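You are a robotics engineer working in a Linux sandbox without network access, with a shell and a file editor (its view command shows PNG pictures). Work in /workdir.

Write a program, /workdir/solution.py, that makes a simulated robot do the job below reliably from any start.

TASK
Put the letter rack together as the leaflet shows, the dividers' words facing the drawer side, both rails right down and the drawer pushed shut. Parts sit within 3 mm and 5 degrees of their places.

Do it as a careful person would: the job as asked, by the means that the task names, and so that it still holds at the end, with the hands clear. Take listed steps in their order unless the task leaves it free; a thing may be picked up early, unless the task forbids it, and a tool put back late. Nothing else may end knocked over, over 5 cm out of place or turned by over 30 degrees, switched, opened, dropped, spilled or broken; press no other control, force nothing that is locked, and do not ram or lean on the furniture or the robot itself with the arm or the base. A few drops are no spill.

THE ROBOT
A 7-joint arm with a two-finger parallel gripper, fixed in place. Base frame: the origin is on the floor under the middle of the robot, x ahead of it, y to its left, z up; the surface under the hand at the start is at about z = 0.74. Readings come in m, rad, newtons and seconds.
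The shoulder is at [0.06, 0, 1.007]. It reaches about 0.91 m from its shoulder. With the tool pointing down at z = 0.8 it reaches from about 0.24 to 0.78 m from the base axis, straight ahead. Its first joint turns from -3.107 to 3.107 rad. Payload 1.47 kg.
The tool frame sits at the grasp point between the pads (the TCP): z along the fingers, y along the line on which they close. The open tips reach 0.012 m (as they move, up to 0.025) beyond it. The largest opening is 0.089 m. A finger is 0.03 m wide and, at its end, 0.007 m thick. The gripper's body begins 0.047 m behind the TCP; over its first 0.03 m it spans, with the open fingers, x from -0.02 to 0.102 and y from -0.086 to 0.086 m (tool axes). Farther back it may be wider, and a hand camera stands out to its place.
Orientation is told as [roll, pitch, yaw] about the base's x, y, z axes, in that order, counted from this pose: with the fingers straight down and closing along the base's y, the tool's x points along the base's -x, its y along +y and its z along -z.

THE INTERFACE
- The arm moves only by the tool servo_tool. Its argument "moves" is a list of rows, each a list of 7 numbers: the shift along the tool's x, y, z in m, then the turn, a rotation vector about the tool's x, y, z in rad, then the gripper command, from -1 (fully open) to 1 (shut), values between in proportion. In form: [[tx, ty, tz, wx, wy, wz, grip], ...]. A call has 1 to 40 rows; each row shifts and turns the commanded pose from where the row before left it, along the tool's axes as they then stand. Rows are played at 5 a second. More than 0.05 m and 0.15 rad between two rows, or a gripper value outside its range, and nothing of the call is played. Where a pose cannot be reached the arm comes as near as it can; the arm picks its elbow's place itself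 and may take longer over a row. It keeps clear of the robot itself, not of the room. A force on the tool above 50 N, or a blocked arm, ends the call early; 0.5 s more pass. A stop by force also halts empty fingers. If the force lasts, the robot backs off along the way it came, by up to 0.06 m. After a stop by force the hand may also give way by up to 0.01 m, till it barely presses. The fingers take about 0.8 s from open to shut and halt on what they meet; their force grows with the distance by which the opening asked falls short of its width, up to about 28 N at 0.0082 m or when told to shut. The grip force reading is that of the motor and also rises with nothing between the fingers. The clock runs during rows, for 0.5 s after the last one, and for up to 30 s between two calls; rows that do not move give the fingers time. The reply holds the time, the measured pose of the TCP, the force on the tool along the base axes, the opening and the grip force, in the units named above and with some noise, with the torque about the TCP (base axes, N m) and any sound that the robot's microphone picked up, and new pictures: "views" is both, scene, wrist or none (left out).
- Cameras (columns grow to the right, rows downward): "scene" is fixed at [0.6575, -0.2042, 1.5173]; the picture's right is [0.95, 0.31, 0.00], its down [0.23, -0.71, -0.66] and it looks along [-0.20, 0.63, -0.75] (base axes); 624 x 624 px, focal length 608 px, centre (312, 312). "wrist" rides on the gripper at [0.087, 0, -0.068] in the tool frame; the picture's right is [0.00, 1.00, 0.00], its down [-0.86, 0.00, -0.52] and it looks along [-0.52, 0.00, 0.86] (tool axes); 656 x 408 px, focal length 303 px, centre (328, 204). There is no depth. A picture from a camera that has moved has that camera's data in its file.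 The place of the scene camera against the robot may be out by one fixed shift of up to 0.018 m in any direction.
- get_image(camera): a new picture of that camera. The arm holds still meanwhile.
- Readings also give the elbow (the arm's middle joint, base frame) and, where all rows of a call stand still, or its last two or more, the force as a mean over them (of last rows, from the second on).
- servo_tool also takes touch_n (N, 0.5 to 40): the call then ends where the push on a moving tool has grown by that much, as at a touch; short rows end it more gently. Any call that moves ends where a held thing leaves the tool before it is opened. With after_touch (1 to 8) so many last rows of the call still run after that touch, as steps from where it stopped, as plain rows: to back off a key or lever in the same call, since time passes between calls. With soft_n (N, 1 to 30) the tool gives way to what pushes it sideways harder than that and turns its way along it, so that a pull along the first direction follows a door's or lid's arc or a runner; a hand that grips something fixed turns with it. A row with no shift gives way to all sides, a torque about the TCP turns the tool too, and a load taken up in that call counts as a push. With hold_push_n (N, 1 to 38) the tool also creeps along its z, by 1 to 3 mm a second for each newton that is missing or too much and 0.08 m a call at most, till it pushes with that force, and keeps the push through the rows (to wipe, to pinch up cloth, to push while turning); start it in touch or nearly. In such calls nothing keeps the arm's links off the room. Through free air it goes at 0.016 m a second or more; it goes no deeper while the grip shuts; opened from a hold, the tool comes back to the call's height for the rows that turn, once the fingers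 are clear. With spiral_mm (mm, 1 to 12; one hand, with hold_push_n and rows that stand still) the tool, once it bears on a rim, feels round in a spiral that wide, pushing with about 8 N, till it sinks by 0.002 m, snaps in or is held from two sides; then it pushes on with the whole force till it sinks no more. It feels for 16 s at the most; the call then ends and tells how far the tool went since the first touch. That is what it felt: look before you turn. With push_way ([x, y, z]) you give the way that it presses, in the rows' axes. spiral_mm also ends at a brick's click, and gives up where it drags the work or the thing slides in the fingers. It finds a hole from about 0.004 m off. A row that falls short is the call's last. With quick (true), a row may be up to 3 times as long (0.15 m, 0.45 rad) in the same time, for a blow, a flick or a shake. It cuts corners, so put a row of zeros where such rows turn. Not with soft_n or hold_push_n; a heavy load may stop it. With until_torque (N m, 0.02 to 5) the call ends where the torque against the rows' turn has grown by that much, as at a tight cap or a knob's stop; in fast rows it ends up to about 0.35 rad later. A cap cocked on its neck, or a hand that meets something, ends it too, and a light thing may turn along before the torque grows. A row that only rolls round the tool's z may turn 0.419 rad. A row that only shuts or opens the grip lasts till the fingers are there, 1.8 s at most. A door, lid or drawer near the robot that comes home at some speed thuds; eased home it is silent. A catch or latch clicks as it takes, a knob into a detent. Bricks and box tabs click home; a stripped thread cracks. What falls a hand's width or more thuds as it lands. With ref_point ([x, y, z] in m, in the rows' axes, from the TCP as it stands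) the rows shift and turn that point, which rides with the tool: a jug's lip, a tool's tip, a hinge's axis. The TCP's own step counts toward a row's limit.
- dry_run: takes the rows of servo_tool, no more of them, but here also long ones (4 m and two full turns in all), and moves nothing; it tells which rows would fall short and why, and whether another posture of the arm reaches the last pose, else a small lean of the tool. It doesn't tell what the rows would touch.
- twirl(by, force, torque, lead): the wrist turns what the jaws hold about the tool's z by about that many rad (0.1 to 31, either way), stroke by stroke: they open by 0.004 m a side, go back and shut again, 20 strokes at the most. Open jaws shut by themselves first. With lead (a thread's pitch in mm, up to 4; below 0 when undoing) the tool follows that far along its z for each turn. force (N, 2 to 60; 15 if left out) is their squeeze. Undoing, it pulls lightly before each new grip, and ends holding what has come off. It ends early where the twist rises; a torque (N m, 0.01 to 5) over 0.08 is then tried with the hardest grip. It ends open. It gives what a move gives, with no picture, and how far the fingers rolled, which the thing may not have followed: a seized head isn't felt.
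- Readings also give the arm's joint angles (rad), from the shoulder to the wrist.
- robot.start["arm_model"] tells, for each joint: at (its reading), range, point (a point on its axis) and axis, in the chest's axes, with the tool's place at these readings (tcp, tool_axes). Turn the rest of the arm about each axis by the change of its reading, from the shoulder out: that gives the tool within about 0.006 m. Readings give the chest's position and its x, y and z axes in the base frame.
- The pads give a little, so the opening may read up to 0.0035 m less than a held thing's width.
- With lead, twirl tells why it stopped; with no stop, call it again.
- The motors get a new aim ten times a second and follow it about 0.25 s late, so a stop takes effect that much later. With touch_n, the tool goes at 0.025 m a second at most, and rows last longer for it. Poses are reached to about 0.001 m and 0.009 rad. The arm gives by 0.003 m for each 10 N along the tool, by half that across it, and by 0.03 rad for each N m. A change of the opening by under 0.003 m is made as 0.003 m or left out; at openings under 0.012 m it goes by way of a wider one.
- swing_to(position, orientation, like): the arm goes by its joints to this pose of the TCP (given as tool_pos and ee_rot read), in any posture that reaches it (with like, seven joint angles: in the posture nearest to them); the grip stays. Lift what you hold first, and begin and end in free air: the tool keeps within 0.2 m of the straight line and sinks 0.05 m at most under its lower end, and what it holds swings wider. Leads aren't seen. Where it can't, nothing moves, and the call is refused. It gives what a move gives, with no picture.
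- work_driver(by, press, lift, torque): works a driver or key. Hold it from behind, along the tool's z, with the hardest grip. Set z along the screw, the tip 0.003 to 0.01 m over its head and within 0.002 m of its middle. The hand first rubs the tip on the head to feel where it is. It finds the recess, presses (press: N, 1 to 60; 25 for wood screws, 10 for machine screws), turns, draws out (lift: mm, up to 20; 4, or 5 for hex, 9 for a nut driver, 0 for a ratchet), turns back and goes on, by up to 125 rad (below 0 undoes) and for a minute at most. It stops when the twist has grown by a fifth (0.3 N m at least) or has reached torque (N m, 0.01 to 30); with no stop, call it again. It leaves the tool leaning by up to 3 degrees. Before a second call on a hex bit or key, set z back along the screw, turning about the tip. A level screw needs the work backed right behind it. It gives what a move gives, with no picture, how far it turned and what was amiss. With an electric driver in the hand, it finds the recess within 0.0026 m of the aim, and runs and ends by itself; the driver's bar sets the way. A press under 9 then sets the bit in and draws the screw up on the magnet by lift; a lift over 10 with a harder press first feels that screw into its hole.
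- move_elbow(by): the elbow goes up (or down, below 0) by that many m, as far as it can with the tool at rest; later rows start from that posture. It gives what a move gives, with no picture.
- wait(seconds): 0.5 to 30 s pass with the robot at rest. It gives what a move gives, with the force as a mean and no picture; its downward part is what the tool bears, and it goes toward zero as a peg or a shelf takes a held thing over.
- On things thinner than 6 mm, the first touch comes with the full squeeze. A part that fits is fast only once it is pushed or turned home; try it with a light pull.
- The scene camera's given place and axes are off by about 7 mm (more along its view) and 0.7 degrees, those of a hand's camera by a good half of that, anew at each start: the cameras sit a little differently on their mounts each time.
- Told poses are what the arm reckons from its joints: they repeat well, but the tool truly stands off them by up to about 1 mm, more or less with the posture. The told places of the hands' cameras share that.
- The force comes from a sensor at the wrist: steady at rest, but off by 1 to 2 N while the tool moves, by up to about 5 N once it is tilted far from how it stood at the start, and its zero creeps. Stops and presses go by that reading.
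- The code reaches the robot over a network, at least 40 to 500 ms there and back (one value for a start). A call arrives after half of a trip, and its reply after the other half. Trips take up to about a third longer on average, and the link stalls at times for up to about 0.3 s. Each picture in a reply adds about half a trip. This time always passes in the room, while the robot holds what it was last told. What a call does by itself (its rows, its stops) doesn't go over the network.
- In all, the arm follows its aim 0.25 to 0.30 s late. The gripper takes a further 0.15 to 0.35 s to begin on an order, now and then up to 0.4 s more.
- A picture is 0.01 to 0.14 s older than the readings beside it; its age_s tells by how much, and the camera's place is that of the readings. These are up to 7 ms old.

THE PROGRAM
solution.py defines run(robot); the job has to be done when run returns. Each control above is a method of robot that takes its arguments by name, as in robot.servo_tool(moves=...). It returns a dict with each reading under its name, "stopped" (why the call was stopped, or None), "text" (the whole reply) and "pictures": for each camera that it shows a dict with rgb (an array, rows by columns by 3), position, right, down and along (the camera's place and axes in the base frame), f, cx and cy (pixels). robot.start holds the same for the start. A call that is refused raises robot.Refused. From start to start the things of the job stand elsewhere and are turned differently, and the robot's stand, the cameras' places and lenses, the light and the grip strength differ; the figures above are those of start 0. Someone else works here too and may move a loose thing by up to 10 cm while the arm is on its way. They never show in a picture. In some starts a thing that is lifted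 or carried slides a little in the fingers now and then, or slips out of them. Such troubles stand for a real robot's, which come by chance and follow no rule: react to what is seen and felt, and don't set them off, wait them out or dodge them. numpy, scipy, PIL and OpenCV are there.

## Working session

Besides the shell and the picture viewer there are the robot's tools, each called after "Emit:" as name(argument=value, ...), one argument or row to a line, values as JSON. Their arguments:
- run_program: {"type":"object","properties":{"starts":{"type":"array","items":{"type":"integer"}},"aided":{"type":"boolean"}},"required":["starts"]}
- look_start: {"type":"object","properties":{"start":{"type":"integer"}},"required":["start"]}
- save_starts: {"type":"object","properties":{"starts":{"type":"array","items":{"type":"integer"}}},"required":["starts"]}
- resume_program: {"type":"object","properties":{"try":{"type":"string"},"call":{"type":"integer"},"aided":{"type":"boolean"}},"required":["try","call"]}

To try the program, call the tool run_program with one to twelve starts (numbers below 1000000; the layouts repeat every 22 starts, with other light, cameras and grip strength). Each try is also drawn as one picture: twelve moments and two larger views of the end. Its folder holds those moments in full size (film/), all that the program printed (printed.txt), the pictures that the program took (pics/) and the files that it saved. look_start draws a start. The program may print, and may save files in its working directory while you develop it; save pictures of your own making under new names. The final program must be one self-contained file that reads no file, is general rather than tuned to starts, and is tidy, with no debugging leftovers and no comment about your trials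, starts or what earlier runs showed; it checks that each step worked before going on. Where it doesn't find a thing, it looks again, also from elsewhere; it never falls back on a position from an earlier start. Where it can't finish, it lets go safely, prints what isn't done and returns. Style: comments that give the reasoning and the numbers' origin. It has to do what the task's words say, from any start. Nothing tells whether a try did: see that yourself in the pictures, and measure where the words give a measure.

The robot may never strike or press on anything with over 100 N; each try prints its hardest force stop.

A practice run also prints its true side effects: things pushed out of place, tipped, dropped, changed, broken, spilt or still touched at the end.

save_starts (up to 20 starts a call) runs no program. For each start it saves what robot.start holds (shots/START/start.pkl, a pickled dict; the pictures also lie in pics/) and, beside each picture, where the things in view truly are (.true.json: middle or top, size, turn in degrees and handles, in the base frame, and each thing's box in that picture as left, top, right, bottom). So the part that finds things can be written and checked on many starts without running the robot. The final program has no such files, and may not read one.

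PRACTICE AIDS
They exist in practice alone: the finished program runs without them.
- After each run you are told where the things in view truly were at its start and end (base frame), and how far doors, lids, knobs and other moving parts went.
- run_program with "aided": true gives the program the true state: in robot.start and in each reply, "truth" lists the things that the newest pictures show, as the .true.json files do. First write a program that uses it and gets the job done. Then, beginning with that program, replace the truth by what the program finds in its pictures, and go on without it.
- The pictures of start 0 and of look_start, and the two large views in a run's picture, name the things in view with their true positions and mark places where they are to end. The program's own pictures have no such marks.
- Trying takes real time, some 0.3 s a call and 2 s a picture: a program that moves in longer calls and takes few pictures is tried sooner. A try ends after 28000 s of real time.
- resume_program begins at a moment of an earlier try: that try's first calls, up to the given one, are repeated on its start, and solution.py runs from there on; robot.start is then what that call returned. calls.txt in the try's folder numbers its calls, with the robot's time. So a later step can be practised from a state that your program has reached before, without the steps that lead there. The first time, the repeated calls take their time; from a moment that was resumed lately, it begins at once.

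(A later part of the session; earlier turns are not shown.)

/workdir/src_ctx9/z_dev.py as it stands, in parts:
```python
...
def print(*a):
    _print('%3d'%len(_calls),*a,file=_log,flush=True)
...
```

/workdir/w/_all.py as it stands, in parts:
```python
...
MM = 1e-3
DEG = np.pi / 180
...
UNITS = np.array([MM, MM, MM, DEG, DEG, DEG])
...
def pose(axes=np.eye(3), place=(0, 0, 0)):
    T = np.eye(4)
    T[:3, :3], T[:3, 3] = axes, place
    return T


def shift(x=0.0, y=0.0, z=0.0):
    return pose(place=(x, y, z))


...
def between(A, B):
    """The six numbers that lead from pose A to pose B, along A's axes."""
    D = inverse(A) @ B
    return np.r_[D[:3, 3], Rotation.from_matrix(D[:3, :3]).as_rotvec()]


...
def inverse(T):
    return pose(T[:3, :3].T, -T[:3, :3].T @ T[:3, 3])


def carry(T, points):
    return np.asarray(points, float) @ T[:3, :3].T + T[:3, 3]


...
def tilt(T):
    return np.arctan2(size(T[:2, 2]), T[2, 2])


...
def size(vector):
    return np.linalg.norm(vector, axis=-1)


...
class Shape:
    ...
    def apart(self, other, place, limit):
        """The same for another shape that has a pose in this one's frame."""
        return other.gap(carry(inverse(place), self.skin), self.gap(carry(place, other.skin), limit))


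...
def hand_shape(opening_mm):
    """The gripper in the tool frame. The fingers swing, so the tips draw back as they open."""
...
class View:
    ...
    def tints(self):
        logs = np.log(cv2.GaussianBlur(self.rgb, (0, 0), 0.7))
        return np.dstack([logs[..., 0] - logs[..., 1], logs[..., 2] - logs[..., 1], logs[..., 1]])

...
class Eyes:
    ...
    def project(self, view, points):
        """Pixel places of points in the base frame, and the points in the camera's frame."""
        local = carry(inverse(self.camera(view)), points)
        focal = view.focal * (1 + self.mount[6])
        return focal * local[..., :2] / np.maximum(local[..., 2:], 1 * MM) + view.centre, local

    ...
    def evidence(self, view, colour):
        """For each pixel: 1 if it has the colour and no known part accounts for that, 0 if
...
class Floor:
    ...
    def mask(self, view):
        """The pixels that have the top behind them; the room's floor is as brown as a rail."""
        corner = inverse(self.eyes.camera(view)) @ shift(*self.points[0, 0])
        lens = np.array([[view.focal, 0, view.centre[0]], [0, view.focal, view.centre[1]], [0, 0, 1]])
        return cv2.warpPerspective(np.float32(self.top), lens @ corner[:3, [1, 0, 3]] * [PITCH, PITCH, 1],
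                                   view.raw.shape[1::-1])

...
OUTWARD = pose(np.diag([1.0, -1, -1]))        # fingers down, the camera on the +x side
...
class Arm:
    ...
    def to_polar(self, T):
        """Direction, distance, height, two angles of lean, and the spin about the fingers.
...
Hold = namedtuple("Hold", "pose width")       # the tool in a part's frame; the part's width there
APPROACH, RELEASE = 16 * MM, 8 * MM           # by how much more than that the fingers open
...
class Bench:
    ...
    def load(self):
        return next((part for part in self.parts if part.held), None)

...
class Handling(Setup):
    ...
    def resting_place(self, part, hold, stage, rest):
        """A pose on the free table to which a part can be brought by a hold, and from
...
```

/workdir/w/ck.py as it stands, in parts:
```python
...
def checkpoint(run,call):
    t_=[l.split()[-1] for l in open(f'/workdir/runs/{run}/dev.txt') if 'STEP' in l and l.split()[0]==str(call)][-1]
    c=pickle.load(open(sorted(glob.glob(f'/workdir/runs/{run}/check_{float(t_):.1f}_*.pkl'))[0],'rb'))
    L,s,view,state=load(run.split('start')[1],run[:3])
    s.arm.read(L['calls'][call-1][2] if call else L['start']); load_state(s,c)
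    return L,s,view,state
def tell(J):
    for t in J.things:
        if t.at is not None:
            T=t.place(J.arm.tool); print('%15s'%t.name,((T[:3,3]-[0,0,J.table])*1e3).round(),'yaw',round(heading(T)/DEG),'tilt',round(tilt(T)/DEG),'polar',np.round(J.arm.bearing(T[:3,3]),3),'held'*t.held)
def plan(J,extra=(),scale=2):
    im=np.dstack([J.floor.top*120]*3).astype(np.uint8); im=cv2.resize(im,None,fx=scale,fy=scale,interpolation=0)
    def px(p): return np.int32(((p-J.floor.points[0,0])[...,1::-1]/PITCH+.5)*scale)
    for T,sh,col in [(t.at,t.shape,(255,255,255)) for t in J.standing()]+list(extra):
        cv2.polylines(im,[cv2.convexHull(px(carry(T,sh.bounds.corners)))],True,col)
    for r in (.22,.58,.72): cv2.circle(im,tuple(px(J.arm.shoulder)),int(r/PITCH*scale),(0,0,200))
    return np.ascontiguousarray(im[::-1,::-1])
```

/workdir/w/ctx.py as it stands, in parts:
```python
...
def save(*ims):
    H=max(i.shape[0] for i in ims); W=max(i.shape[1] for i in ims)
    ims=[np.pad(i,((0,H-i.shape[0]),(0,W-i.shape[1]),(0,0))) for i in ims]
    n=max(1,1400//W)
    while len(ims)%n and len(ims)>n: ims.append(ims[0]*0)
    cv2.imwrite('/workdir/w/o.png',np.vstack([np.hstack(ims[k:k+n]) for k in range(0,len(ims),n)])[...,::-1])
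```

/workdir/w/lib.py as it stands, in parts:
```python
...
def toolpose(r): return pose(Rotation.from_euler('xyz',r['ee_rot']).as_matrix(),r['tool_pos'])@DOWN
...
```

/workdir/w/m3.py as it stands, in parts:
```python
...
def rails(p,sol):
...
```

```bash
cd /workdir && cut -c1-200 runs/028_start105/dev.txt | head -90; cat w/ck.py w/ctx.py w/state.py
```

```text
  0 STEP find_all t 0.0
  7   confirm base: [0.77 0.33] 0.80 0.97
 13   calibrate 0.92 [ 1.9  1.7  0.5 -1.8  3.4 -0.5  2.1] table 0.7390
 13     measure fittings tray 0.65 (3: 0.65) [-0.151 -0.215 -0.475 -0.011  0.015  0.036]
 13   confirm fittings tray: [0.42 0.4  0.18 0.09] 0.65 0.65
 13   confirm blue divider: [0.37] 0.43 0.86
 13   confirm green divider: [0.56] 0.67 0.84
 13   confirm yellow divider: [0.5] 0.68 0.72
 13   confirm red divider: [0.44] 0.58 0.76
 13   confirm first rail: [0.48 0.38 0.08] 0.56 0.85
 13   confirm second rail: [0.38 0.08] 0.48 0.81
 13   confirm drawer: [0.59 0.07 0.06] 0.62 0.96
 13   confirm pen cup: [0.6] 0.69 0.86
 13 STEP place_tray t 36.7
 13 STEP bring_base t 36.7
 13   pull 1: (-58-16j) cost 89 gone 60
 13   pull 2: (85-85j) cost 57 gone 260
 13   pull 3: (-135-36j) cost 40 gone 440
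 13   pull 4: (-155-41j) cost 30 gone 520
 18   pin False -5.208029878581599
 18   LOSE base  [513.876 386.052   0.   ]
 18 Mishap: the fingers did not find the base's recess
 20 STEP find base t 66.9
 28   confirm base: [0.68 0.31 0.19] 0.75 0.90
 28   found base [-83.139 -52.923  -0.07 ] -0.0699984345980953 0.05262378081281471
 28 STEP review t 87.8
 36     measure base 0.97 (1: 0.97) [ 0.58   0.061 -0.218 -0.045 -0.023  0.003]
 36     measure blue divider 0.80 (1: 0.80) [-0.295  0.09  -0.18  -0.086 -0.015  0.101]
 36     measure green divider 0.78 (1: 0.78) [ 0.232 -0.063  0.192 -0.029  0.022  0.01 ]
 36     measure yellow divider 0.89 (1: 0.89) [-0.077 -0.007 -0.074  0.007 -0.022 -0.021]
 36     measure red divider 0.88 (1: 0.88) [-1.68   0.073  0.294  0.35   0.004  0.091]
 36     measure first rail 0.89 (1: 0.89) [-0.221  0.174  0.371 -0.012 -0.042  0.055]
 36     measure second rail 0.87 (1: 0.87) [-0.174  0.041  0.16  -0.101 -0.07   0.007]
 36     measure drawer 0.90 (1: 0.90) [-0.089 -0.161  0.033 -0.024 -0.016  0.139]
 36     measure pen cup 0.83 (1: 0.83) [ 0.114 -0.256  0.202 -0.001 -0.008 -0.68 ]
 36     measure fittings tray 0.65 (1: 0.65) [ 1.585  1.661  0.368 -0.039 -0.009 -0.005]
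 36 STEP fetch blue divider t 109.8
 36   room 5.0 [ 1.137  0.668  0.881 -0.003 -0.002 -2.067]
 39     measure blue divider 0.87 (1: 0.87) [ 1.388 -0.121  0.477 -0.195 -0.019  0.127]
 41     measure blue divider 0.89 (1: 0.89) [-0.117 -0.216  0.144  0.122  0.044  0.06 ]
 41   words 0.371 seen 1.00 side -1.0
 43   took blue divider: opening 6.0 [ 0.16 -0.1   0.04] [-0.406 -0.845  0.401 -0.258  0.033 -0.273]
 44 STEP put_divider blue divider t 134.3
 45 Mishap: the hand was stopped on its way (stopped in row 2: the held thing left the tool; the commanded pose is now the measured one)
 46   LOSE blue divider held [342.447 605.363  53.734]
 47 STEP find blue divider t 140.3
 54   confirm blue divider: [0.52 0.51 0.5  0.42] 0.64 0.82
 54   found blue divider [ -0.538   1.016 -46.121] 7.613237807431394 0.1350501904305491
 54 STEP review t 156.8
 62     measure base 0.97 (1: 0.97) [ 0.147 -0.274 -0.098 -0.025 -0.034 -0.023]
 62     measure blue divider 0.91 (1: 0.91) [ 0.92  -0.606 -0.425 -0.255 -0.117  0.039]
 62     measure green divider 0.79 (1: 0.79) [-0.332 -0.274  0.013 -0.002 -0.016 -0.067]
 62     measure yellow divider 0.86 (1: 0.86) [ 0.006 -0.336  0.023  0.008 -0.051  0.018]
 62     measure red divider 0.88 (1: 0.88) [-0.051 -0.351  0.336  0.003 -0.009  0.032]
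 62     measure first rail 0.89 (1: 0.89) [ 0.162 -0.202  0.298  0.048 -0.042  0.01 ]
 62     measure second rail 0.87 (1: 0.87) [ 0.169 -0.229  0.134 -0.035  0.038 -0.068]
 62     measure drawer 0.94 (1: 0.94) [ 0.309  0.09   0.177 -0.017 -0.018 -0.253]
 62     measure pen cup 0.81 (1: 0.81) [ 0.438 -0.122  0.18   0.01  -0.005 -0.655]
 62     measure fittings tray 0.71 (1: 0.71) [ 0.045 -0.134  0.476 -0.028 -0.004 -0.031]
 62 STEP fetch blue divider t 186.2
 62   room 5.0 [ 1.136  0.669  0.881 -0.    -0.005 -2.064]
 65     measure blue divider 0.84 (1: 0.84) [ 1.626 -0.275  1.171 -0.171 -0.192  0.028]
 67     measure blue divider 0.89 (1: 0.89) [-0.126 -0.414  0.227  0.033  0.045 -0.   ]
 67   words 0.375 seen 1.00 side -1.0
 69   took blue divider: opening 6.0 [ 0.31 -0.05 -0.09] [ 0.125 -0.248  0.149 -0.116 -0.03   0.066]
 70 STEP put_divider blue divider t 210.2
 72     sight 0.83 sag 0.0
 72     measure base 0.97 (1: 0.97) [ 0.022 -0.277  0.28  -0.003  0.041 -0.013]
 73 Mishap: the blue divider was stopped on its way down
 75 STEP set_down blue divider t 237.8
 75   set down at [0.232 0.357 0.739] 0.0 [ 1.122  0.397  0.874 -0.001 -0.     0.272]
 79   set down [ 1.277 -0.103 17.262  0.171 -0.223  0.104] [0.16 0.16 0.97]
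 81 STEP review t 257.0
 89     measure base 0.92 (1: 0.92) [-0.119  0.417 -0.001 -0.044  0.025  0.066]
 89     measure blue divider 0.13 (39: 0.13) [-6.422  2.87   0.041  0.095  0.001 -1.064]
 89   LOSE blue divider  [228.033 352.744   0.024]
 89     measure green divider 0.79 (1: 0.79) [-0.101  0.423  0.528  0.005  0.009  0.035]
 89     measure yellow divider 0.86 (1: 0.86) [-0.242  0.288  0.598  0.099  0.016 -0.061]
 89     measure red divider 0.91 (1: 0.91) [-0.48   0.16   0.714 -0.092  0.087 -0.119]
 89     measure first rail 0.89 (1: 0.89) [-0.077  0.31   0.314 -0.107  0.038 -0.018]
 89     measure second rail 0.86 (1: 0.86) [-0.139  0.237  0.308  0.045  0.007  0.027]
 89     measure drawer 0.94 (1: 0.94) [-0.384  0.128  0.097 -0.018 -0.015  0.041]
 89     measure pen cup 0.82 (1: 0.82) [-0.326  0.489  0.157  0.004 -0.002 -0.585]
 89     measure fittings tray 0.76 (1: 0.76) [ 0.701 -0.006  0.576 -0.021 -0.047  0.025]
 89 STEP find blue divider t 275.0
 96   confirm blue divider: [0.89 0.68 0.56 0.31] 0.99 0.90
 96   found blue divider [-0.374 16.631  2.531] 2.554774888631317 89.67406602695696
 96 STEP fetch blue divider t 301.6
 96   set up: stage 2 width 28 [ 64.    -22.272  26.   ] [ 1.046  0.347  0.764 -0.006 -0.001  0.23 ]
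100     measure blue divider 0.95 (1: 0.95) [-0.148 -0.903 -0.907  0.234 -0.154 -0.73 ]
from ctx import *
import os
exec(open('/workdir/w/state.py').read())
def checkpoint(run,call):
    t_=[l.split()[-1] for l in open(f'/workdir/runs/{run}/dev.txt') if 'STEP' in l and l.split()[0]==str(call)][-1]
    c=pickle.load(open(sorted(glob.glob(f'/workdir/runs/{run}/check_{float(t_):.1f}_*.pkl'))[0],'rb'))
    L,s,view,state=load(run.split('start')[1],run[:3])
    s.arm.read(L['calls'][call-1][2] if call else L['start']); load_state(s,c)
    return L,s,view,state
def tell(J):
    for t in J.things:
        if t.at is not None:
            T=t.place(J.arm.tool); print('%15s'%t.name,((T[:3,3]-[0,0,J.table])*1e3).round(),'yaw',round(heading(T)/DEG),'tilt',round(tilt(T)/DEG),'polar',np.round(J.arm.bearing(T[:3,3]),3),'held'*t.held)
def plan(J,extra=(),scale=2):
    im=np.dstack([J.floor.top*120]*3).astype(np.uint8); im=cv2.resize(im,None,fx=scale,fy=scale,interpolation=0)
    def px(p): return np.int32(((p-J.floor.points[0,0])[...,1::-1]/PITCH+.5)*scale)
    for T,sh,col in [(t.at,t.shape,(255,255,255)) for t in J.standing()]+list(extra):
        cv2.polylines(im,[cv2.convexHull(px(carry(T,sh.bounds.corners)))],True,col)
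    for r in (.22,.58,.72): cv2.circle(im,tuple(px(J.arm.shoulder)),int(r/PITCH*scale),(0,0,200))
    return np.ascontiguousarray(im[::-1,::-1])
from lib import *
np.set_printoptions(linewidth=200,suppress=True,precision=3)
def load(start,run=None):
    d=sorted(glob.glob(f'/workdir/runs/{run or "*"}_start{start}'))[-1]
    L=pickle.load(open(d+'/log.pkl','rb'))
    class R: start=L['start']
    if 'arm_model' not in R.start or 'scene' not in (R.start.get('pictures') or {}):
        st=pickle.load(open('/workdir/shots/0/start.pkl','rb')); R.start={**st,**R.start,'pictures':st['pictures']}
    J=Job(R); J.wood=L['wood']; J.eyes.lens=L.get('lens',J.eyes.lens)
    def view(c):
        r=L['calls'][c-1][2]; v=View(r['pictures']['wrist'],toolpose(r),r['opening']).balance(L['wood']); v.call=c; return v
    def state(c,k=0,when='before'):
        f=[f for f in L['fits'] if f['call']==c][k]
        J.eyes.mount=f['mount'].copy()
        J.seats.clear()
        for t in J.things: t.at,t.held=f[when][t.name]
        J.seats.update({t:f['seats'][t.name] for t in J.things if t.name in f.get('seats',{})})
        J.table=J.base.at[2,3] if J.base.at is not None else TABLE
        return f
    return L,J,view,state
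def save(*ims):
    H=max(i.shape[0] for i in ims); W=max(i.shape[1] for i in ims)
    ims=[np.pad(i,((0,H-i.shape[0]),(0,W-i.shape[1]),(0,0))) for i in ims]
    n=max(1,1400//W)
    while len(ims)%n and len(ims)>n: ims.append(ims[0]*0)
    cv2.imwrite('/workdir/w/o.png',np.vstack([np.hstack(ims[k:k+n]) for k in range(0,len(ims),n)])[...,::-1])
_KEYS='wood table ahead middle tray_shift unsure pulls width askew'.split()
def dump_state(s):
    return dict(job={k:getattr(s,k) for k in _KEYS},arm={k:getattr(s.arm,k) for k in('aim','grip','free_force','shoulder')},eyes={k:getattr(s.eyes,k) for k in('mount','lens')},floor=s.floor and (s.floor.points[0,0],np.packbits(s.floor.top),s.floor.top.shape),at={t.name:(t.at,t.held,t.last) for t in s.things},seats={t.name:v for t,v in s.seats.items()},waiting={t.name:v for t,v in s.waiting.items()},read=[t.name for t in s.read])
def load_state(s,c):
    s.__dict__.update(c['job']); s.arm.__dict__.update(c['arm']); s.eyes.__dict__.update(c['eyes'])
    N={t.name:t for t in s.things}
    for t in s.things: t.at,t.held,t.last=c['at'][t.name]
    s.seats.update({N[k]:v for k,v in c['seats'].items()})
    if 'ov' in c:
        ov=[View(dict(rgb=a,f=f,cx=m[0]+.5,cy=m[1]+.5),T,0.089).balance(s.wood) for a,f,m,T in c['ov']]
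        s.middle[2]=s.table
        if ov: s.floor=Floor(s.eyes,ov,s.middle)
        return
    s.waiting={N[k]:v for k,v in c['waiting'].items()}; s.read={N[k] for k in c['read']}
    if c['floor']:
        o,bits,sh=c['floor']; f=s.floor=Floor.__new__(Floor); f.eyes=s.eyes; line=np.arange(sh[0])*PITCH
        f.points=np.stack(np.meshgrid(line,line,[0.0],indexing="ij"),-1)[:,:,0]+o; f.top=np.unpackbits(bits)[:sh[0]*sh[1]].reshape(sh)>0
```

View /workdir/runs/028_start105/film.png

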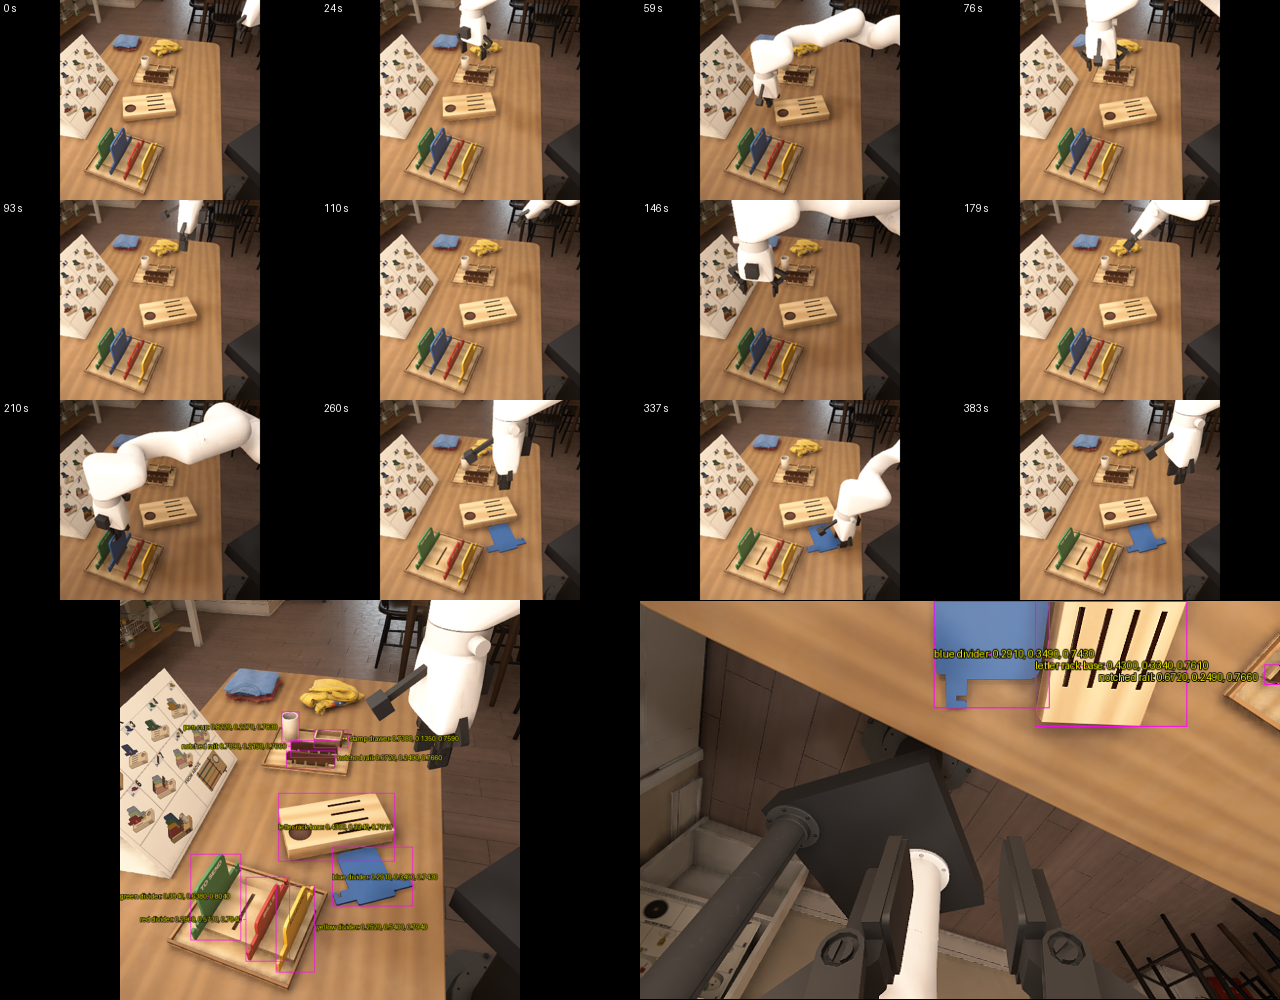

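```bash
cd /workdir && sed -n '90,112p' runs/028_start105/dev.txt | cut -c1-200; cat > w/t18.py <<'E'
from ck import *
L,J,view,state=checkpoint('028_start105',105)
tell(J)
p=J.load; hold=Hold(inverse(p.at),J.width)
print(hold.pose, J.failed)
print('self room',p.shape.apart(hand_shape(round((hold.width+APPROACH)/MM)),hold.pose,0.02))
for stage,rest in p.rests:
    print(stage,tilt(rest@hold.pose@OUTWARD)/DEG,J.resting_place(p,hold,stage,rest) is not None)
nom=min(p.holds,key=lambda h:size(between(h.pose,hold.pose)))
print(between(nom.pose,hold.pose)/UNITS)
for stage,rest in p.rests:
    print(stage,tilt(rest@nom.pose@OUTWARD)/DEG,J.resting_place(p,nom,stage,rest) is not None)
    at=shift(0.3,0.3,J.table)@rest
    for h in (nom,hold):
        pick=shift(z=3*MM)@at@h.pose
        print('   low',(carry(pick,hand_shape(44).skin)[:,2].min()-J.table)/MM)
save(plan(J,scale=3))
E
cd w && python t18.py
```

```text
100     measure blue divider 0.95 (1: 0.95) [-0.148 -0.903 -0.907  0.234 -0.154 -0.73 ]
102     measure blue divider 0.97 (1: 0.97) [-0.06  -0.123  0.048 -0.028  0.09   0.23 ]
104   took blue divider: opening 28.1 [-0.05 -0.32  1.19] [ 0.217  0.034  0.077 -0.041 -0.155  0.019]
105 STEP set_down blue divider t 341.1
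105 Mishap: there is no room to set the blue divider down
107 STEP set_down blue divider t 345.9
107 Mishap: there is no room to set the blue divider down
109 STEP set_down blue divider t 350.5
109 Mishap: there is no room to set the blue divider down
111 STEP set_down blue divider t 355.0
111 Mishap: there is no room to set the blue divider down
113 STEP set_down blue divider t 359.6
113 Mishap: there is no room to set the blue divider down
120 Not done: not seen in place: blue divider, green divider, yellow divider, red divider, first rail, second rail, drawer, pen cup
120 real 460 cpu 53 sim 382 unfinished
           base [431. 334.   0.] yaw 71 tilt 0 polar [0.732 0.499] 
   blue divider [227. 370.  21.] yaw -107 tilt 89 polar [1.147 0.406] held
  green divider [385. 639.   9.] yaw 127 tilt 0 polar [1.1   0.717] 
 yellow divider [253. 540.   8.] yaw 127 tilt 0 polar [1.228 0.574] 
    red divider [297. 574.   8.] yaw 127 tilt 0 polar [1.179 0.621] 
     first rail [711. 215.   8.] yaw 47 tilt 1 polar [0.319 0.685] 
    second rail [674. 249.   8.] yaw 47 tilt 0 polar [0.385 0.662] 
         drawer [740. 135.   6.] yaw -43 tilt 0 polar [0.197 0.693] 
        pen cup [824. 227.   7.] yaw -3 tilt 0 polar [0.289 0.798] 
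   divider tray [328. 598.   0.] yaw -53 tilt 0 polar [1.149 0.655] 
  fittings tray [732. 208.   0.] yaw 137 tilt 0 polar [0.301 0.704] 
[[-1.     0.     0.003  0.064]
 [ 0.003  0.     1.    -0.022]
 [ 0.     1.    -0.     0.026]
 [ 0.     0.     0.     1.   ]] []
self room 0.002834709262963593
0 89.99999999999999 False
1 89.85785282611299 False
1 90.14214717388704 False
2 179.84490307814664 False
2 0.15509692185336824 False
[ 0.217  0.     0.077  0.    -0.155  0.   ]
0 89.99999999999999 False
   low -91.99999999999997
   low -91.99999999999997
1 90.00000000000001 False
   low -95.14368796677496
   low -94.44809772264418
1 90.00000000000001 False
   low 19.010998860423566
   low 18.564240009149135
2 179.99999999999997 False
   low -306.27225575051665
   low -306.52145506793437
2 0.0 True
   low 4.8306988869670775
   low 4.712901574050576
```

```bash
cd /workdir && awk '$1>=160 && $1<=225' runs/028_start107/dev.txt | cut -c1-170; echo; awk '$1>=313 && $1<=385' runs/028_start108/dev.txt | grep -v "measure \(blue\|green\|yellow\|red\|first\|second\|base\|fitt\|drawer\)" | cut -c1-190
```

```text
161     measure second rail 0.81 (1: 0.81) [ 0.36  -1.572 -0.708 -1.966 -0.042  0.52 ]
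163     measure second rail 0.85 (1: 0.85) [-0.267 -0.01  -0.04   0.102  0.081 -0.06 ]
165   took second rail: opening 6.0 [ 0.71  0.29 -0.1 ] [ 0.041 -0.098  0.33  -0.142  0.187  0.14 ]
166 STEP put_rail second rail t 521.8
167 Mishap: the hand was stopped on its way (stopped in row 7: the held thing left the tool; the commanded pose is now the measured one)
168   LOSE second rail held [651.24  252.275 168.072]
168 STEP find second rail t 531.8
175     measure second rail 0.50 (39: 0.50) [ 0.301 -0.267 -0.202 -0.025 -0.354  0.256]
175   confirm second rail: [0.16 0.16 0.16 0.15] 0.51 0.32
187     measure second rail 0.35 (39: 0.35) [14.673 -2.435 -0.696 -0.181 -0.01  -0.287]
187   confirm second rail: [0.08 0.07 0.05 0.04] 0.23 0.35
193     measure second rail 0.35 (39: 0.35) [ 3.078 -0.077  0.144  0.046  0.211 -0.038]
193   confirm second rail: [0.09 0.08 0.07 0.04] 0.24 0.36
193 Mishap: the second rail is not to be seen
195 STEP find second rail t 657.3
202     measure second rail 0.32 (39: 0.32) [-0.729  0.463 -0.112  3.77   1.041 -3.015]
202   confirm second rail: [0.17 0.17 0.16 0.16] 0.53 0.33
214     measure second rail 0.36 (39: 0.36) [ 7.509 -0.124 -0.254  0.047 -0.     0.018]
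214   confirm second rail: [0.09 0.09 0.05 0.05] 0.26 0.36
220     measure second rail 0.27 (39: 0.27) [-0.66   0.128 -0.005  0.216  0.025  0.081]
220   confirm second rail: [0.04 0.04 0.04 0.04] 0.16 0.27
220 Mishap: the second rail is not to be seen
222 STEP find second rail t 788.4

313     measure pen cup 0.97 (1: 0.97) [ 0.042  0.214  0.704 -0.122  0.009  0.517]
313     cup end 1 facing 0.91 spread 1.067
315   took pen cup: opening 47.6 [-0.14 -0.21  0.6 ] [ 0.15  -0.029  0.291  0.149 -0.275 -0.257]
316 STEP put_cup pen cup t 975.7
317 Mishap: the hand was stopped on its way (stopped in row 4: the held thing left the tool; the commanded pose is now the measured one)
318   LOSE pen cup held [759.345 259.318  55.965]
319 STEP find pen cup t 983.1
327   confirm pen cup: [0.77 0.75 0.19 0.15] 0.83 0.93
327   found pen cup [ 85.212 -62.939 -25.918] 30.047372194086485 88.47534116481461
327     cup end 1 facing 0.59 spread 0.346
327 STEP review t 1004.5
335     measure pen cup 0.93 (1: 0.93) [-0.195 -0.68   0.204 -0.315  0.579 -0.366]
335 STEP fetch pen cup t 1029.5
335   set up: stage 0 width 48 [11.084  0.    59.98 ] [ 0.308  0.775  0.781 -0.599 -0.39  -0.993]
339     measure pen cup 0.90 (1: 0.90) [ 1.57  -0.817 -0.24  -0.154 -0.854 -0.029]
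341     measure pen cup 0.95 (1: 0.95) [ 0.278 -0.255  0.161 -0.159 -0.222 -0.517]
343   took pen cup: opening 47.2 [ 0.03 -0.34  0.77] [ 0.609 -0.215  0.674  0.072 -0.158 -0.127]
344 STEP set_down pen cup t 1062.0
344   set down at [0.609 0.025 0.739] 0.0 [ 0.028  0.555  0.798  0.739  0.4   -1.075]
348   set down [-0.526  0.221  1.028  0.     0.142 -0.023] [0.09 0.03 1.05]
350 STEP review t 1094.9
358     measure pen cup 0.95 (1: 0.95) [-0.33  -0.51  -0.016 -0.016 -0.006 -1.575]
358 STEP fetch pen cup t 1116.5
358   room 5.0 [0.047 0.549 0.807 0.002 0.001 0.   ]
362     measure pen cup 0.77 (1: 0.77) [-0.32   0.107 -0.85  -0.124 -0.071 -0.327]
364     measure pen cup 0.79 (1: 0.79) [-0.053  0.278  0.006 -0.055 -0.106  2.629]
364     cup end 1 facing 0.81 spread 0.161
364 STEP fetch pen cup t 1137.5
364   set up: stage 1 width 48 [-11.753   0.     40.817] [ 0.048  0.537  0.772 -0.001 -0.909  0.001]
369     measure pen cup 0.88 (1: 0.88) [ 0.669  0.767 -0.327 -0.002 -0.261  0.246]
371     measure pen cup 0.92 (1: 0.92) [-0.229 -0.569  0.044 -0.057 -0.061  1.318]
373   took pen cup: opening 48.0 [0.02 0.22 0.87] [ 0.231  0.321  0.257 -0.307  0.015 -0.228]
374 STEP set_down pen cup t 1168.8
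374   set down at [0.621 0.025 0.763] 89.99999999999999 [ 0.048  0.521  0.774  0.032  0.662 -0.048]
375 Mishap: the hand was stopped on its way (out of reach)
377 STEP review t 1176.6
378 Mishap: the hand was stopped on its way (out of reach)
380 STEP review t 1182.2
381 Mishap: the hand was stopped on its way (out of reach)
383 STEP review t 1186.9
384 Mishap: the hand was stopped on its way (out of reach)
```

```bash
cd /workdir/w && cat > t19.py <<'E'
from ck import *
L,J,view,state=load(107,'028')
f=[f for f in L['fits'] if f['call']==175][0]
print(f['views'])
J.eyes.mount=f['mount']
ims=[]
for c in f['views']:
    v=view(c); px=J.eyes.project(v,np.array([[0.635,0.271,0.753]]))[0][0].round().astype(int); print(px)
    x,y=px; im=np.pad(v.raw.astype(np.uint8),((110,110),(110,110),(0,0)))[y:y+220,x:x+220]
    ims.append(cv2.resize(im,None,fx=2,fy=2,interpolation=cv2.INTER_CUBIC))
L,J,view,state=load(108,'028')
for call,pt in ((327,[.845,.196,.769]),(364,[.609,.025,.78])):
    f=[f for f in L['fits'] if f['call']==call][0]
    J.eyes.mount=f['mount']
    for c in f['views']:
        v=view(c); px=J.eyes.project(v,np.array([pt]))[0][0].round().astype(int); print(c,px)
        x,y=px; im=np.pad(v.raw.astype(np.uint8),((110,110),(110,110),(0,0)))[y:y+220,x:x+220]
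        ims.append(cv2.resize(im,None,fx=2,fy=2,interpolation=cv2.INTER_CUBIC))
save(*ims)
E
python t19.py
```

```text
[171, 173, 175]
[324 148]
[308 175]
[336 182]
323 [352 233]
325 [405 121]
327 [256 105]
362 [452 159]
364 [325 184]
```

View /workdir/w/o.png

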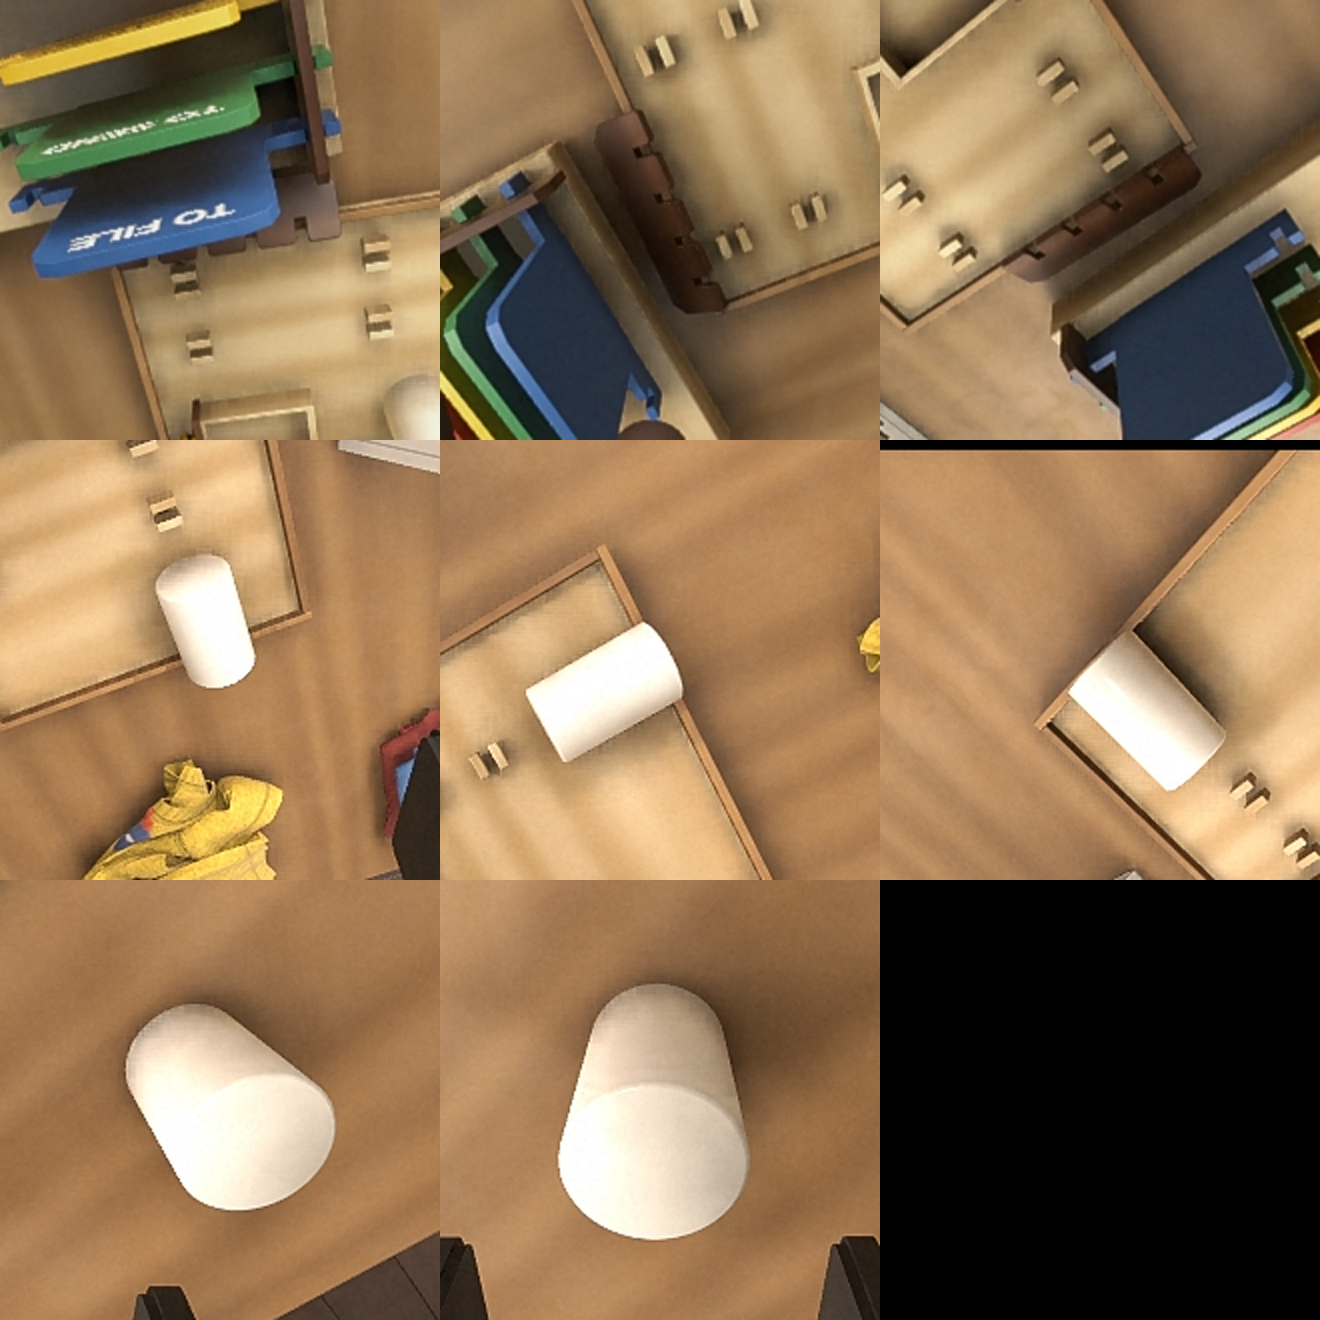

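```bash
cd /workdir/w && cat > t20.py <<'E'
from ck import *
L,J,view,state=load(108,'028')
for c in range(370,382):
    n,k,r=L['calls'][c-1]
    print(c,n,len(k.get('moves',[])),np.array(r['joint angles']),J.arm.to_polar(toolpose(r)),r['text'][:0], (r['stopped'] or '')[:80])
print(L['calls'][374][2]['text'][:900])
print(L['calls'][377][2]['text'][:900])
print(L['start']['arm_model']['range'])
E
python t20.py; cat > t21.py <<'E'
from ck import *
L,J,view,state=checkpoint('028_start107',168)
views=[view(c) for c in (171,173,175)]
t=J.rails[1]
ims=[]
for v in views:
    px=J.eyes.project(v,np.array([[0.635,0.271,0.753]]))[0][0].round().astype(int); x,y=px
    e=J.eyes.evidence(v,'brown'); m=J.floor.mask(v)
    for im in (v.raw,np.dstack([(e+1)*127]*3),np.dstack([m*255]*3)):
        im=np.pad(im.astype(np.uint8),((110,110),(110,110),(0,0)))[y:y+220,x:x+220]
        ims.append(cv2.resize(im,None,fx=2,fy=2,interpolation=0))
    print(v.tints()[y-3:y+4:3,x-3:x+4:3].reshape(-1,3).round(2).tolist())
save(*ims)
E
python t21.py
```

```text
370 servo_tool 8 [-2.121 -0.833  2.035  2.681 -0.456 -1.056  0.86 ] [ 0.047  0.482  0.816 -0.003 -0.901 -0.003]  
371 servo_tool 2 [-2.121 -0.833  2.035  2.681 -0.456 -1.056  0.86 ] [ 0.047  0.482  0.816 -0.003 -0.901 -0.003]  
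372 servo_tool 15 [-2.248 -1.     2.182  2.452 -0.365 -1.005  0.929] [ 0.047  0.537  0.773 -0.029 -0.904 -0.023]  
373 servo_tool 1 [-2.246 -1.     2.18   2.454 -0.365 -1.005  0.929] [ 0.047  0.537  0.773 -0.032 -0.904 -0.024]  
374 servo_tool 5 [-2.224 -0.941  2.142  2.475 -0.408 -0.976  0.925] [ 0.048  0.537  0.79  -0.031 -0.904 -0.024]  
375 servo_tool 16 [-2.937 -1.361  2.222  0.515 -2.279 -1.655  2.937] [ 0.048  0.525  0.819  0.012  0.199 -0.043]  
376 servo_tool 3 [-2.915 -1.342  2.227  0.569 -2.29  -1.634  2.918] [ 0.049  0.525  0.819  0.013  0.197 -0.044]  
377 servo_tool 8 [-2.995 -1.295  2.499  0.454 -2.545 -1.669  3.019] [ 0.047  0.524  0.85   0.011  0.192 -0.044]  
378 servo_tool 28 [-2.99  -1.225  2.571  0.51  -2.623 -1.669  3.021] [ 0.047  0.521  0.872  0.013  0.189 -0.044]  
379 servo_tool 3 [-2.99  -1.225  2.569  0.51  -2.623 -1.669  3.021] [ 0.047  0.521  0.872  0.011  0.188 -0.041]  
380 servo_tool 8 [-2.976 -1.182  2.56   0.553 -2.625 -1.669  3.009] [ 0.048  0.52   0.886  0.015  0.182 -0.044]  
381 servo_tool 27 [-2.967 -1.147  2.571  0.59  -2.642 -1.662  3.004] [ 0.048  0.518  0.896  0.014  0.176 -0.042]  
t: 1172.7
tool_pos: [0.5846, 0.0253, 0.8188]
ee_rot: [-0.004, -0.199, -3.136]
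wrist_force: [0.4, 0.3, -0.3]
wrist_torque: [-0.03, 0.06, 0.01]
opening: 0.048
finger_force: 27.7
joint angles: [-2.937, -1.361, 2.222, 0.515, -2.279, -1.655, 2.937]
elbow: [0.3561, 0.019, 1.0369]
out of reach, approached as far as the arm can: row 12 (row 12: joint 6 at its end (1 is at the shoulder); short by 0.0 m and 0.07 rad)
joints allow a turn about the tool's z of: [0.175, -6.109]
chest position: [-0.0001, 0.0002, 1.007]
chest axes: [[1.0, 0.0, 0.0], [0.0, 1.0, 0.0], [0.0, 0.0, 1.0]]
t: 1178.9
tool_pos: [0.5808, 0.0246, 0.8721]
ee_rot: [-0.005, -0.189, -3.138]
wrist_force: [0.4, 0.2, -0.6]
wrist_torque: [-0.02, 0.06, 0.02]
opening: 0.048
finger_force: 27.8
joint angles: [-2.99, -1.225, 2.571, 0.51, -2.623, -1.669, 3.021]
elbow: [0.3519, 0.016, 1.0649]
out of reach, approached as far as the arm can: row 2 (row 2: joint 6, 7 at its end (1 is at the shoulder); short by 0.024 m and 0.0 rad)
joints allow a turn about the tool's z of: [0.0, -6.109]
chest position: [-0.0001, 0.0002, 1.007]
chest axes: [[1.0, 0.0, 0.0], [0.0, 1.0, 0.0], [0.0, 0.0, 1.0]]
[[-3.05433, 3.05433], [-2.02458, 2.05949], [-3.05433, 3.05433], [-0.05236, 3.15905], [-3.05433, 3.05433], [-1.65806, 3.10669], [-3.05433, 3.05433]]
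[[-0.30000001192092896, 0.46000000834465027, 0.5099999904632568], [-0.30000001192092896, 0.44999998807907104, 0.5699999928474426], [-0.36000001430511475, 0.550000011920929, 0.30000001192092896], [-0.5299999713897705, 0.7099999785423279, -0.029999999329447746], [-0.6200000047683716, 0.7599999904632568, -0.07000000029802322], [-0.6399999856948853, 0.7599999904632568, -0.03999999910593033], [-0.6700000166893005, 0.7699999809265137, 0.0], [-0.6700000166893005, 0.7699999809265137, -0.009999999776482582], [-0.6800000071525574, 0.7699999809265137, -0.03999999910593033]]
[[0.2199999988079071, -0.05000000074505806, -1.3899999856948853], [0.25999999046325684, -0.1599999964237213, -1.2999999523162842], [0.23000000417232513, -0.1899999976158142, -1.159999966621399], [0.23999999463558197, -0.15000000596046448, -1.5199999809265137], [0.23999999463558197, -0.1599999964237213, -1.3600000143051147], [0.23999999463558197, -0.20000000298023224, -1.2200000286102295], [0.25999999046325684, -0.20999999344348907, -1.6299999952316284], [0.23999999463558197, -0.14000000059604645, -1.4299999475479126], [0.23999999463558197, -0.18000000715255737, -1.2999999523162842]]
[[0.11999999731779099, 0.03999999910593033, -0.6899999976158142], [0.11999999731779099, 0.029999999329447746, -0.699999988079071], [0.14000000059604645, -0.019999999552965164, -0.8100000023841858], [0.14000000059604645, 0.0, -0.7400000095367432], [0.14000000059604645, 0.009999999776482582, -0.8299999833106995], [0.17000000178813934, -0.05999999865889549, -1.0099999904632568], [0.18000000715255737, -0.029999999329447746, -0.9300000071525574], [0.18000000715255737, -0.029999999329447746, -1.0299999713897705], [0.20000000298023224, -0.05000000074505806, -1.1799999475479126]]
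```

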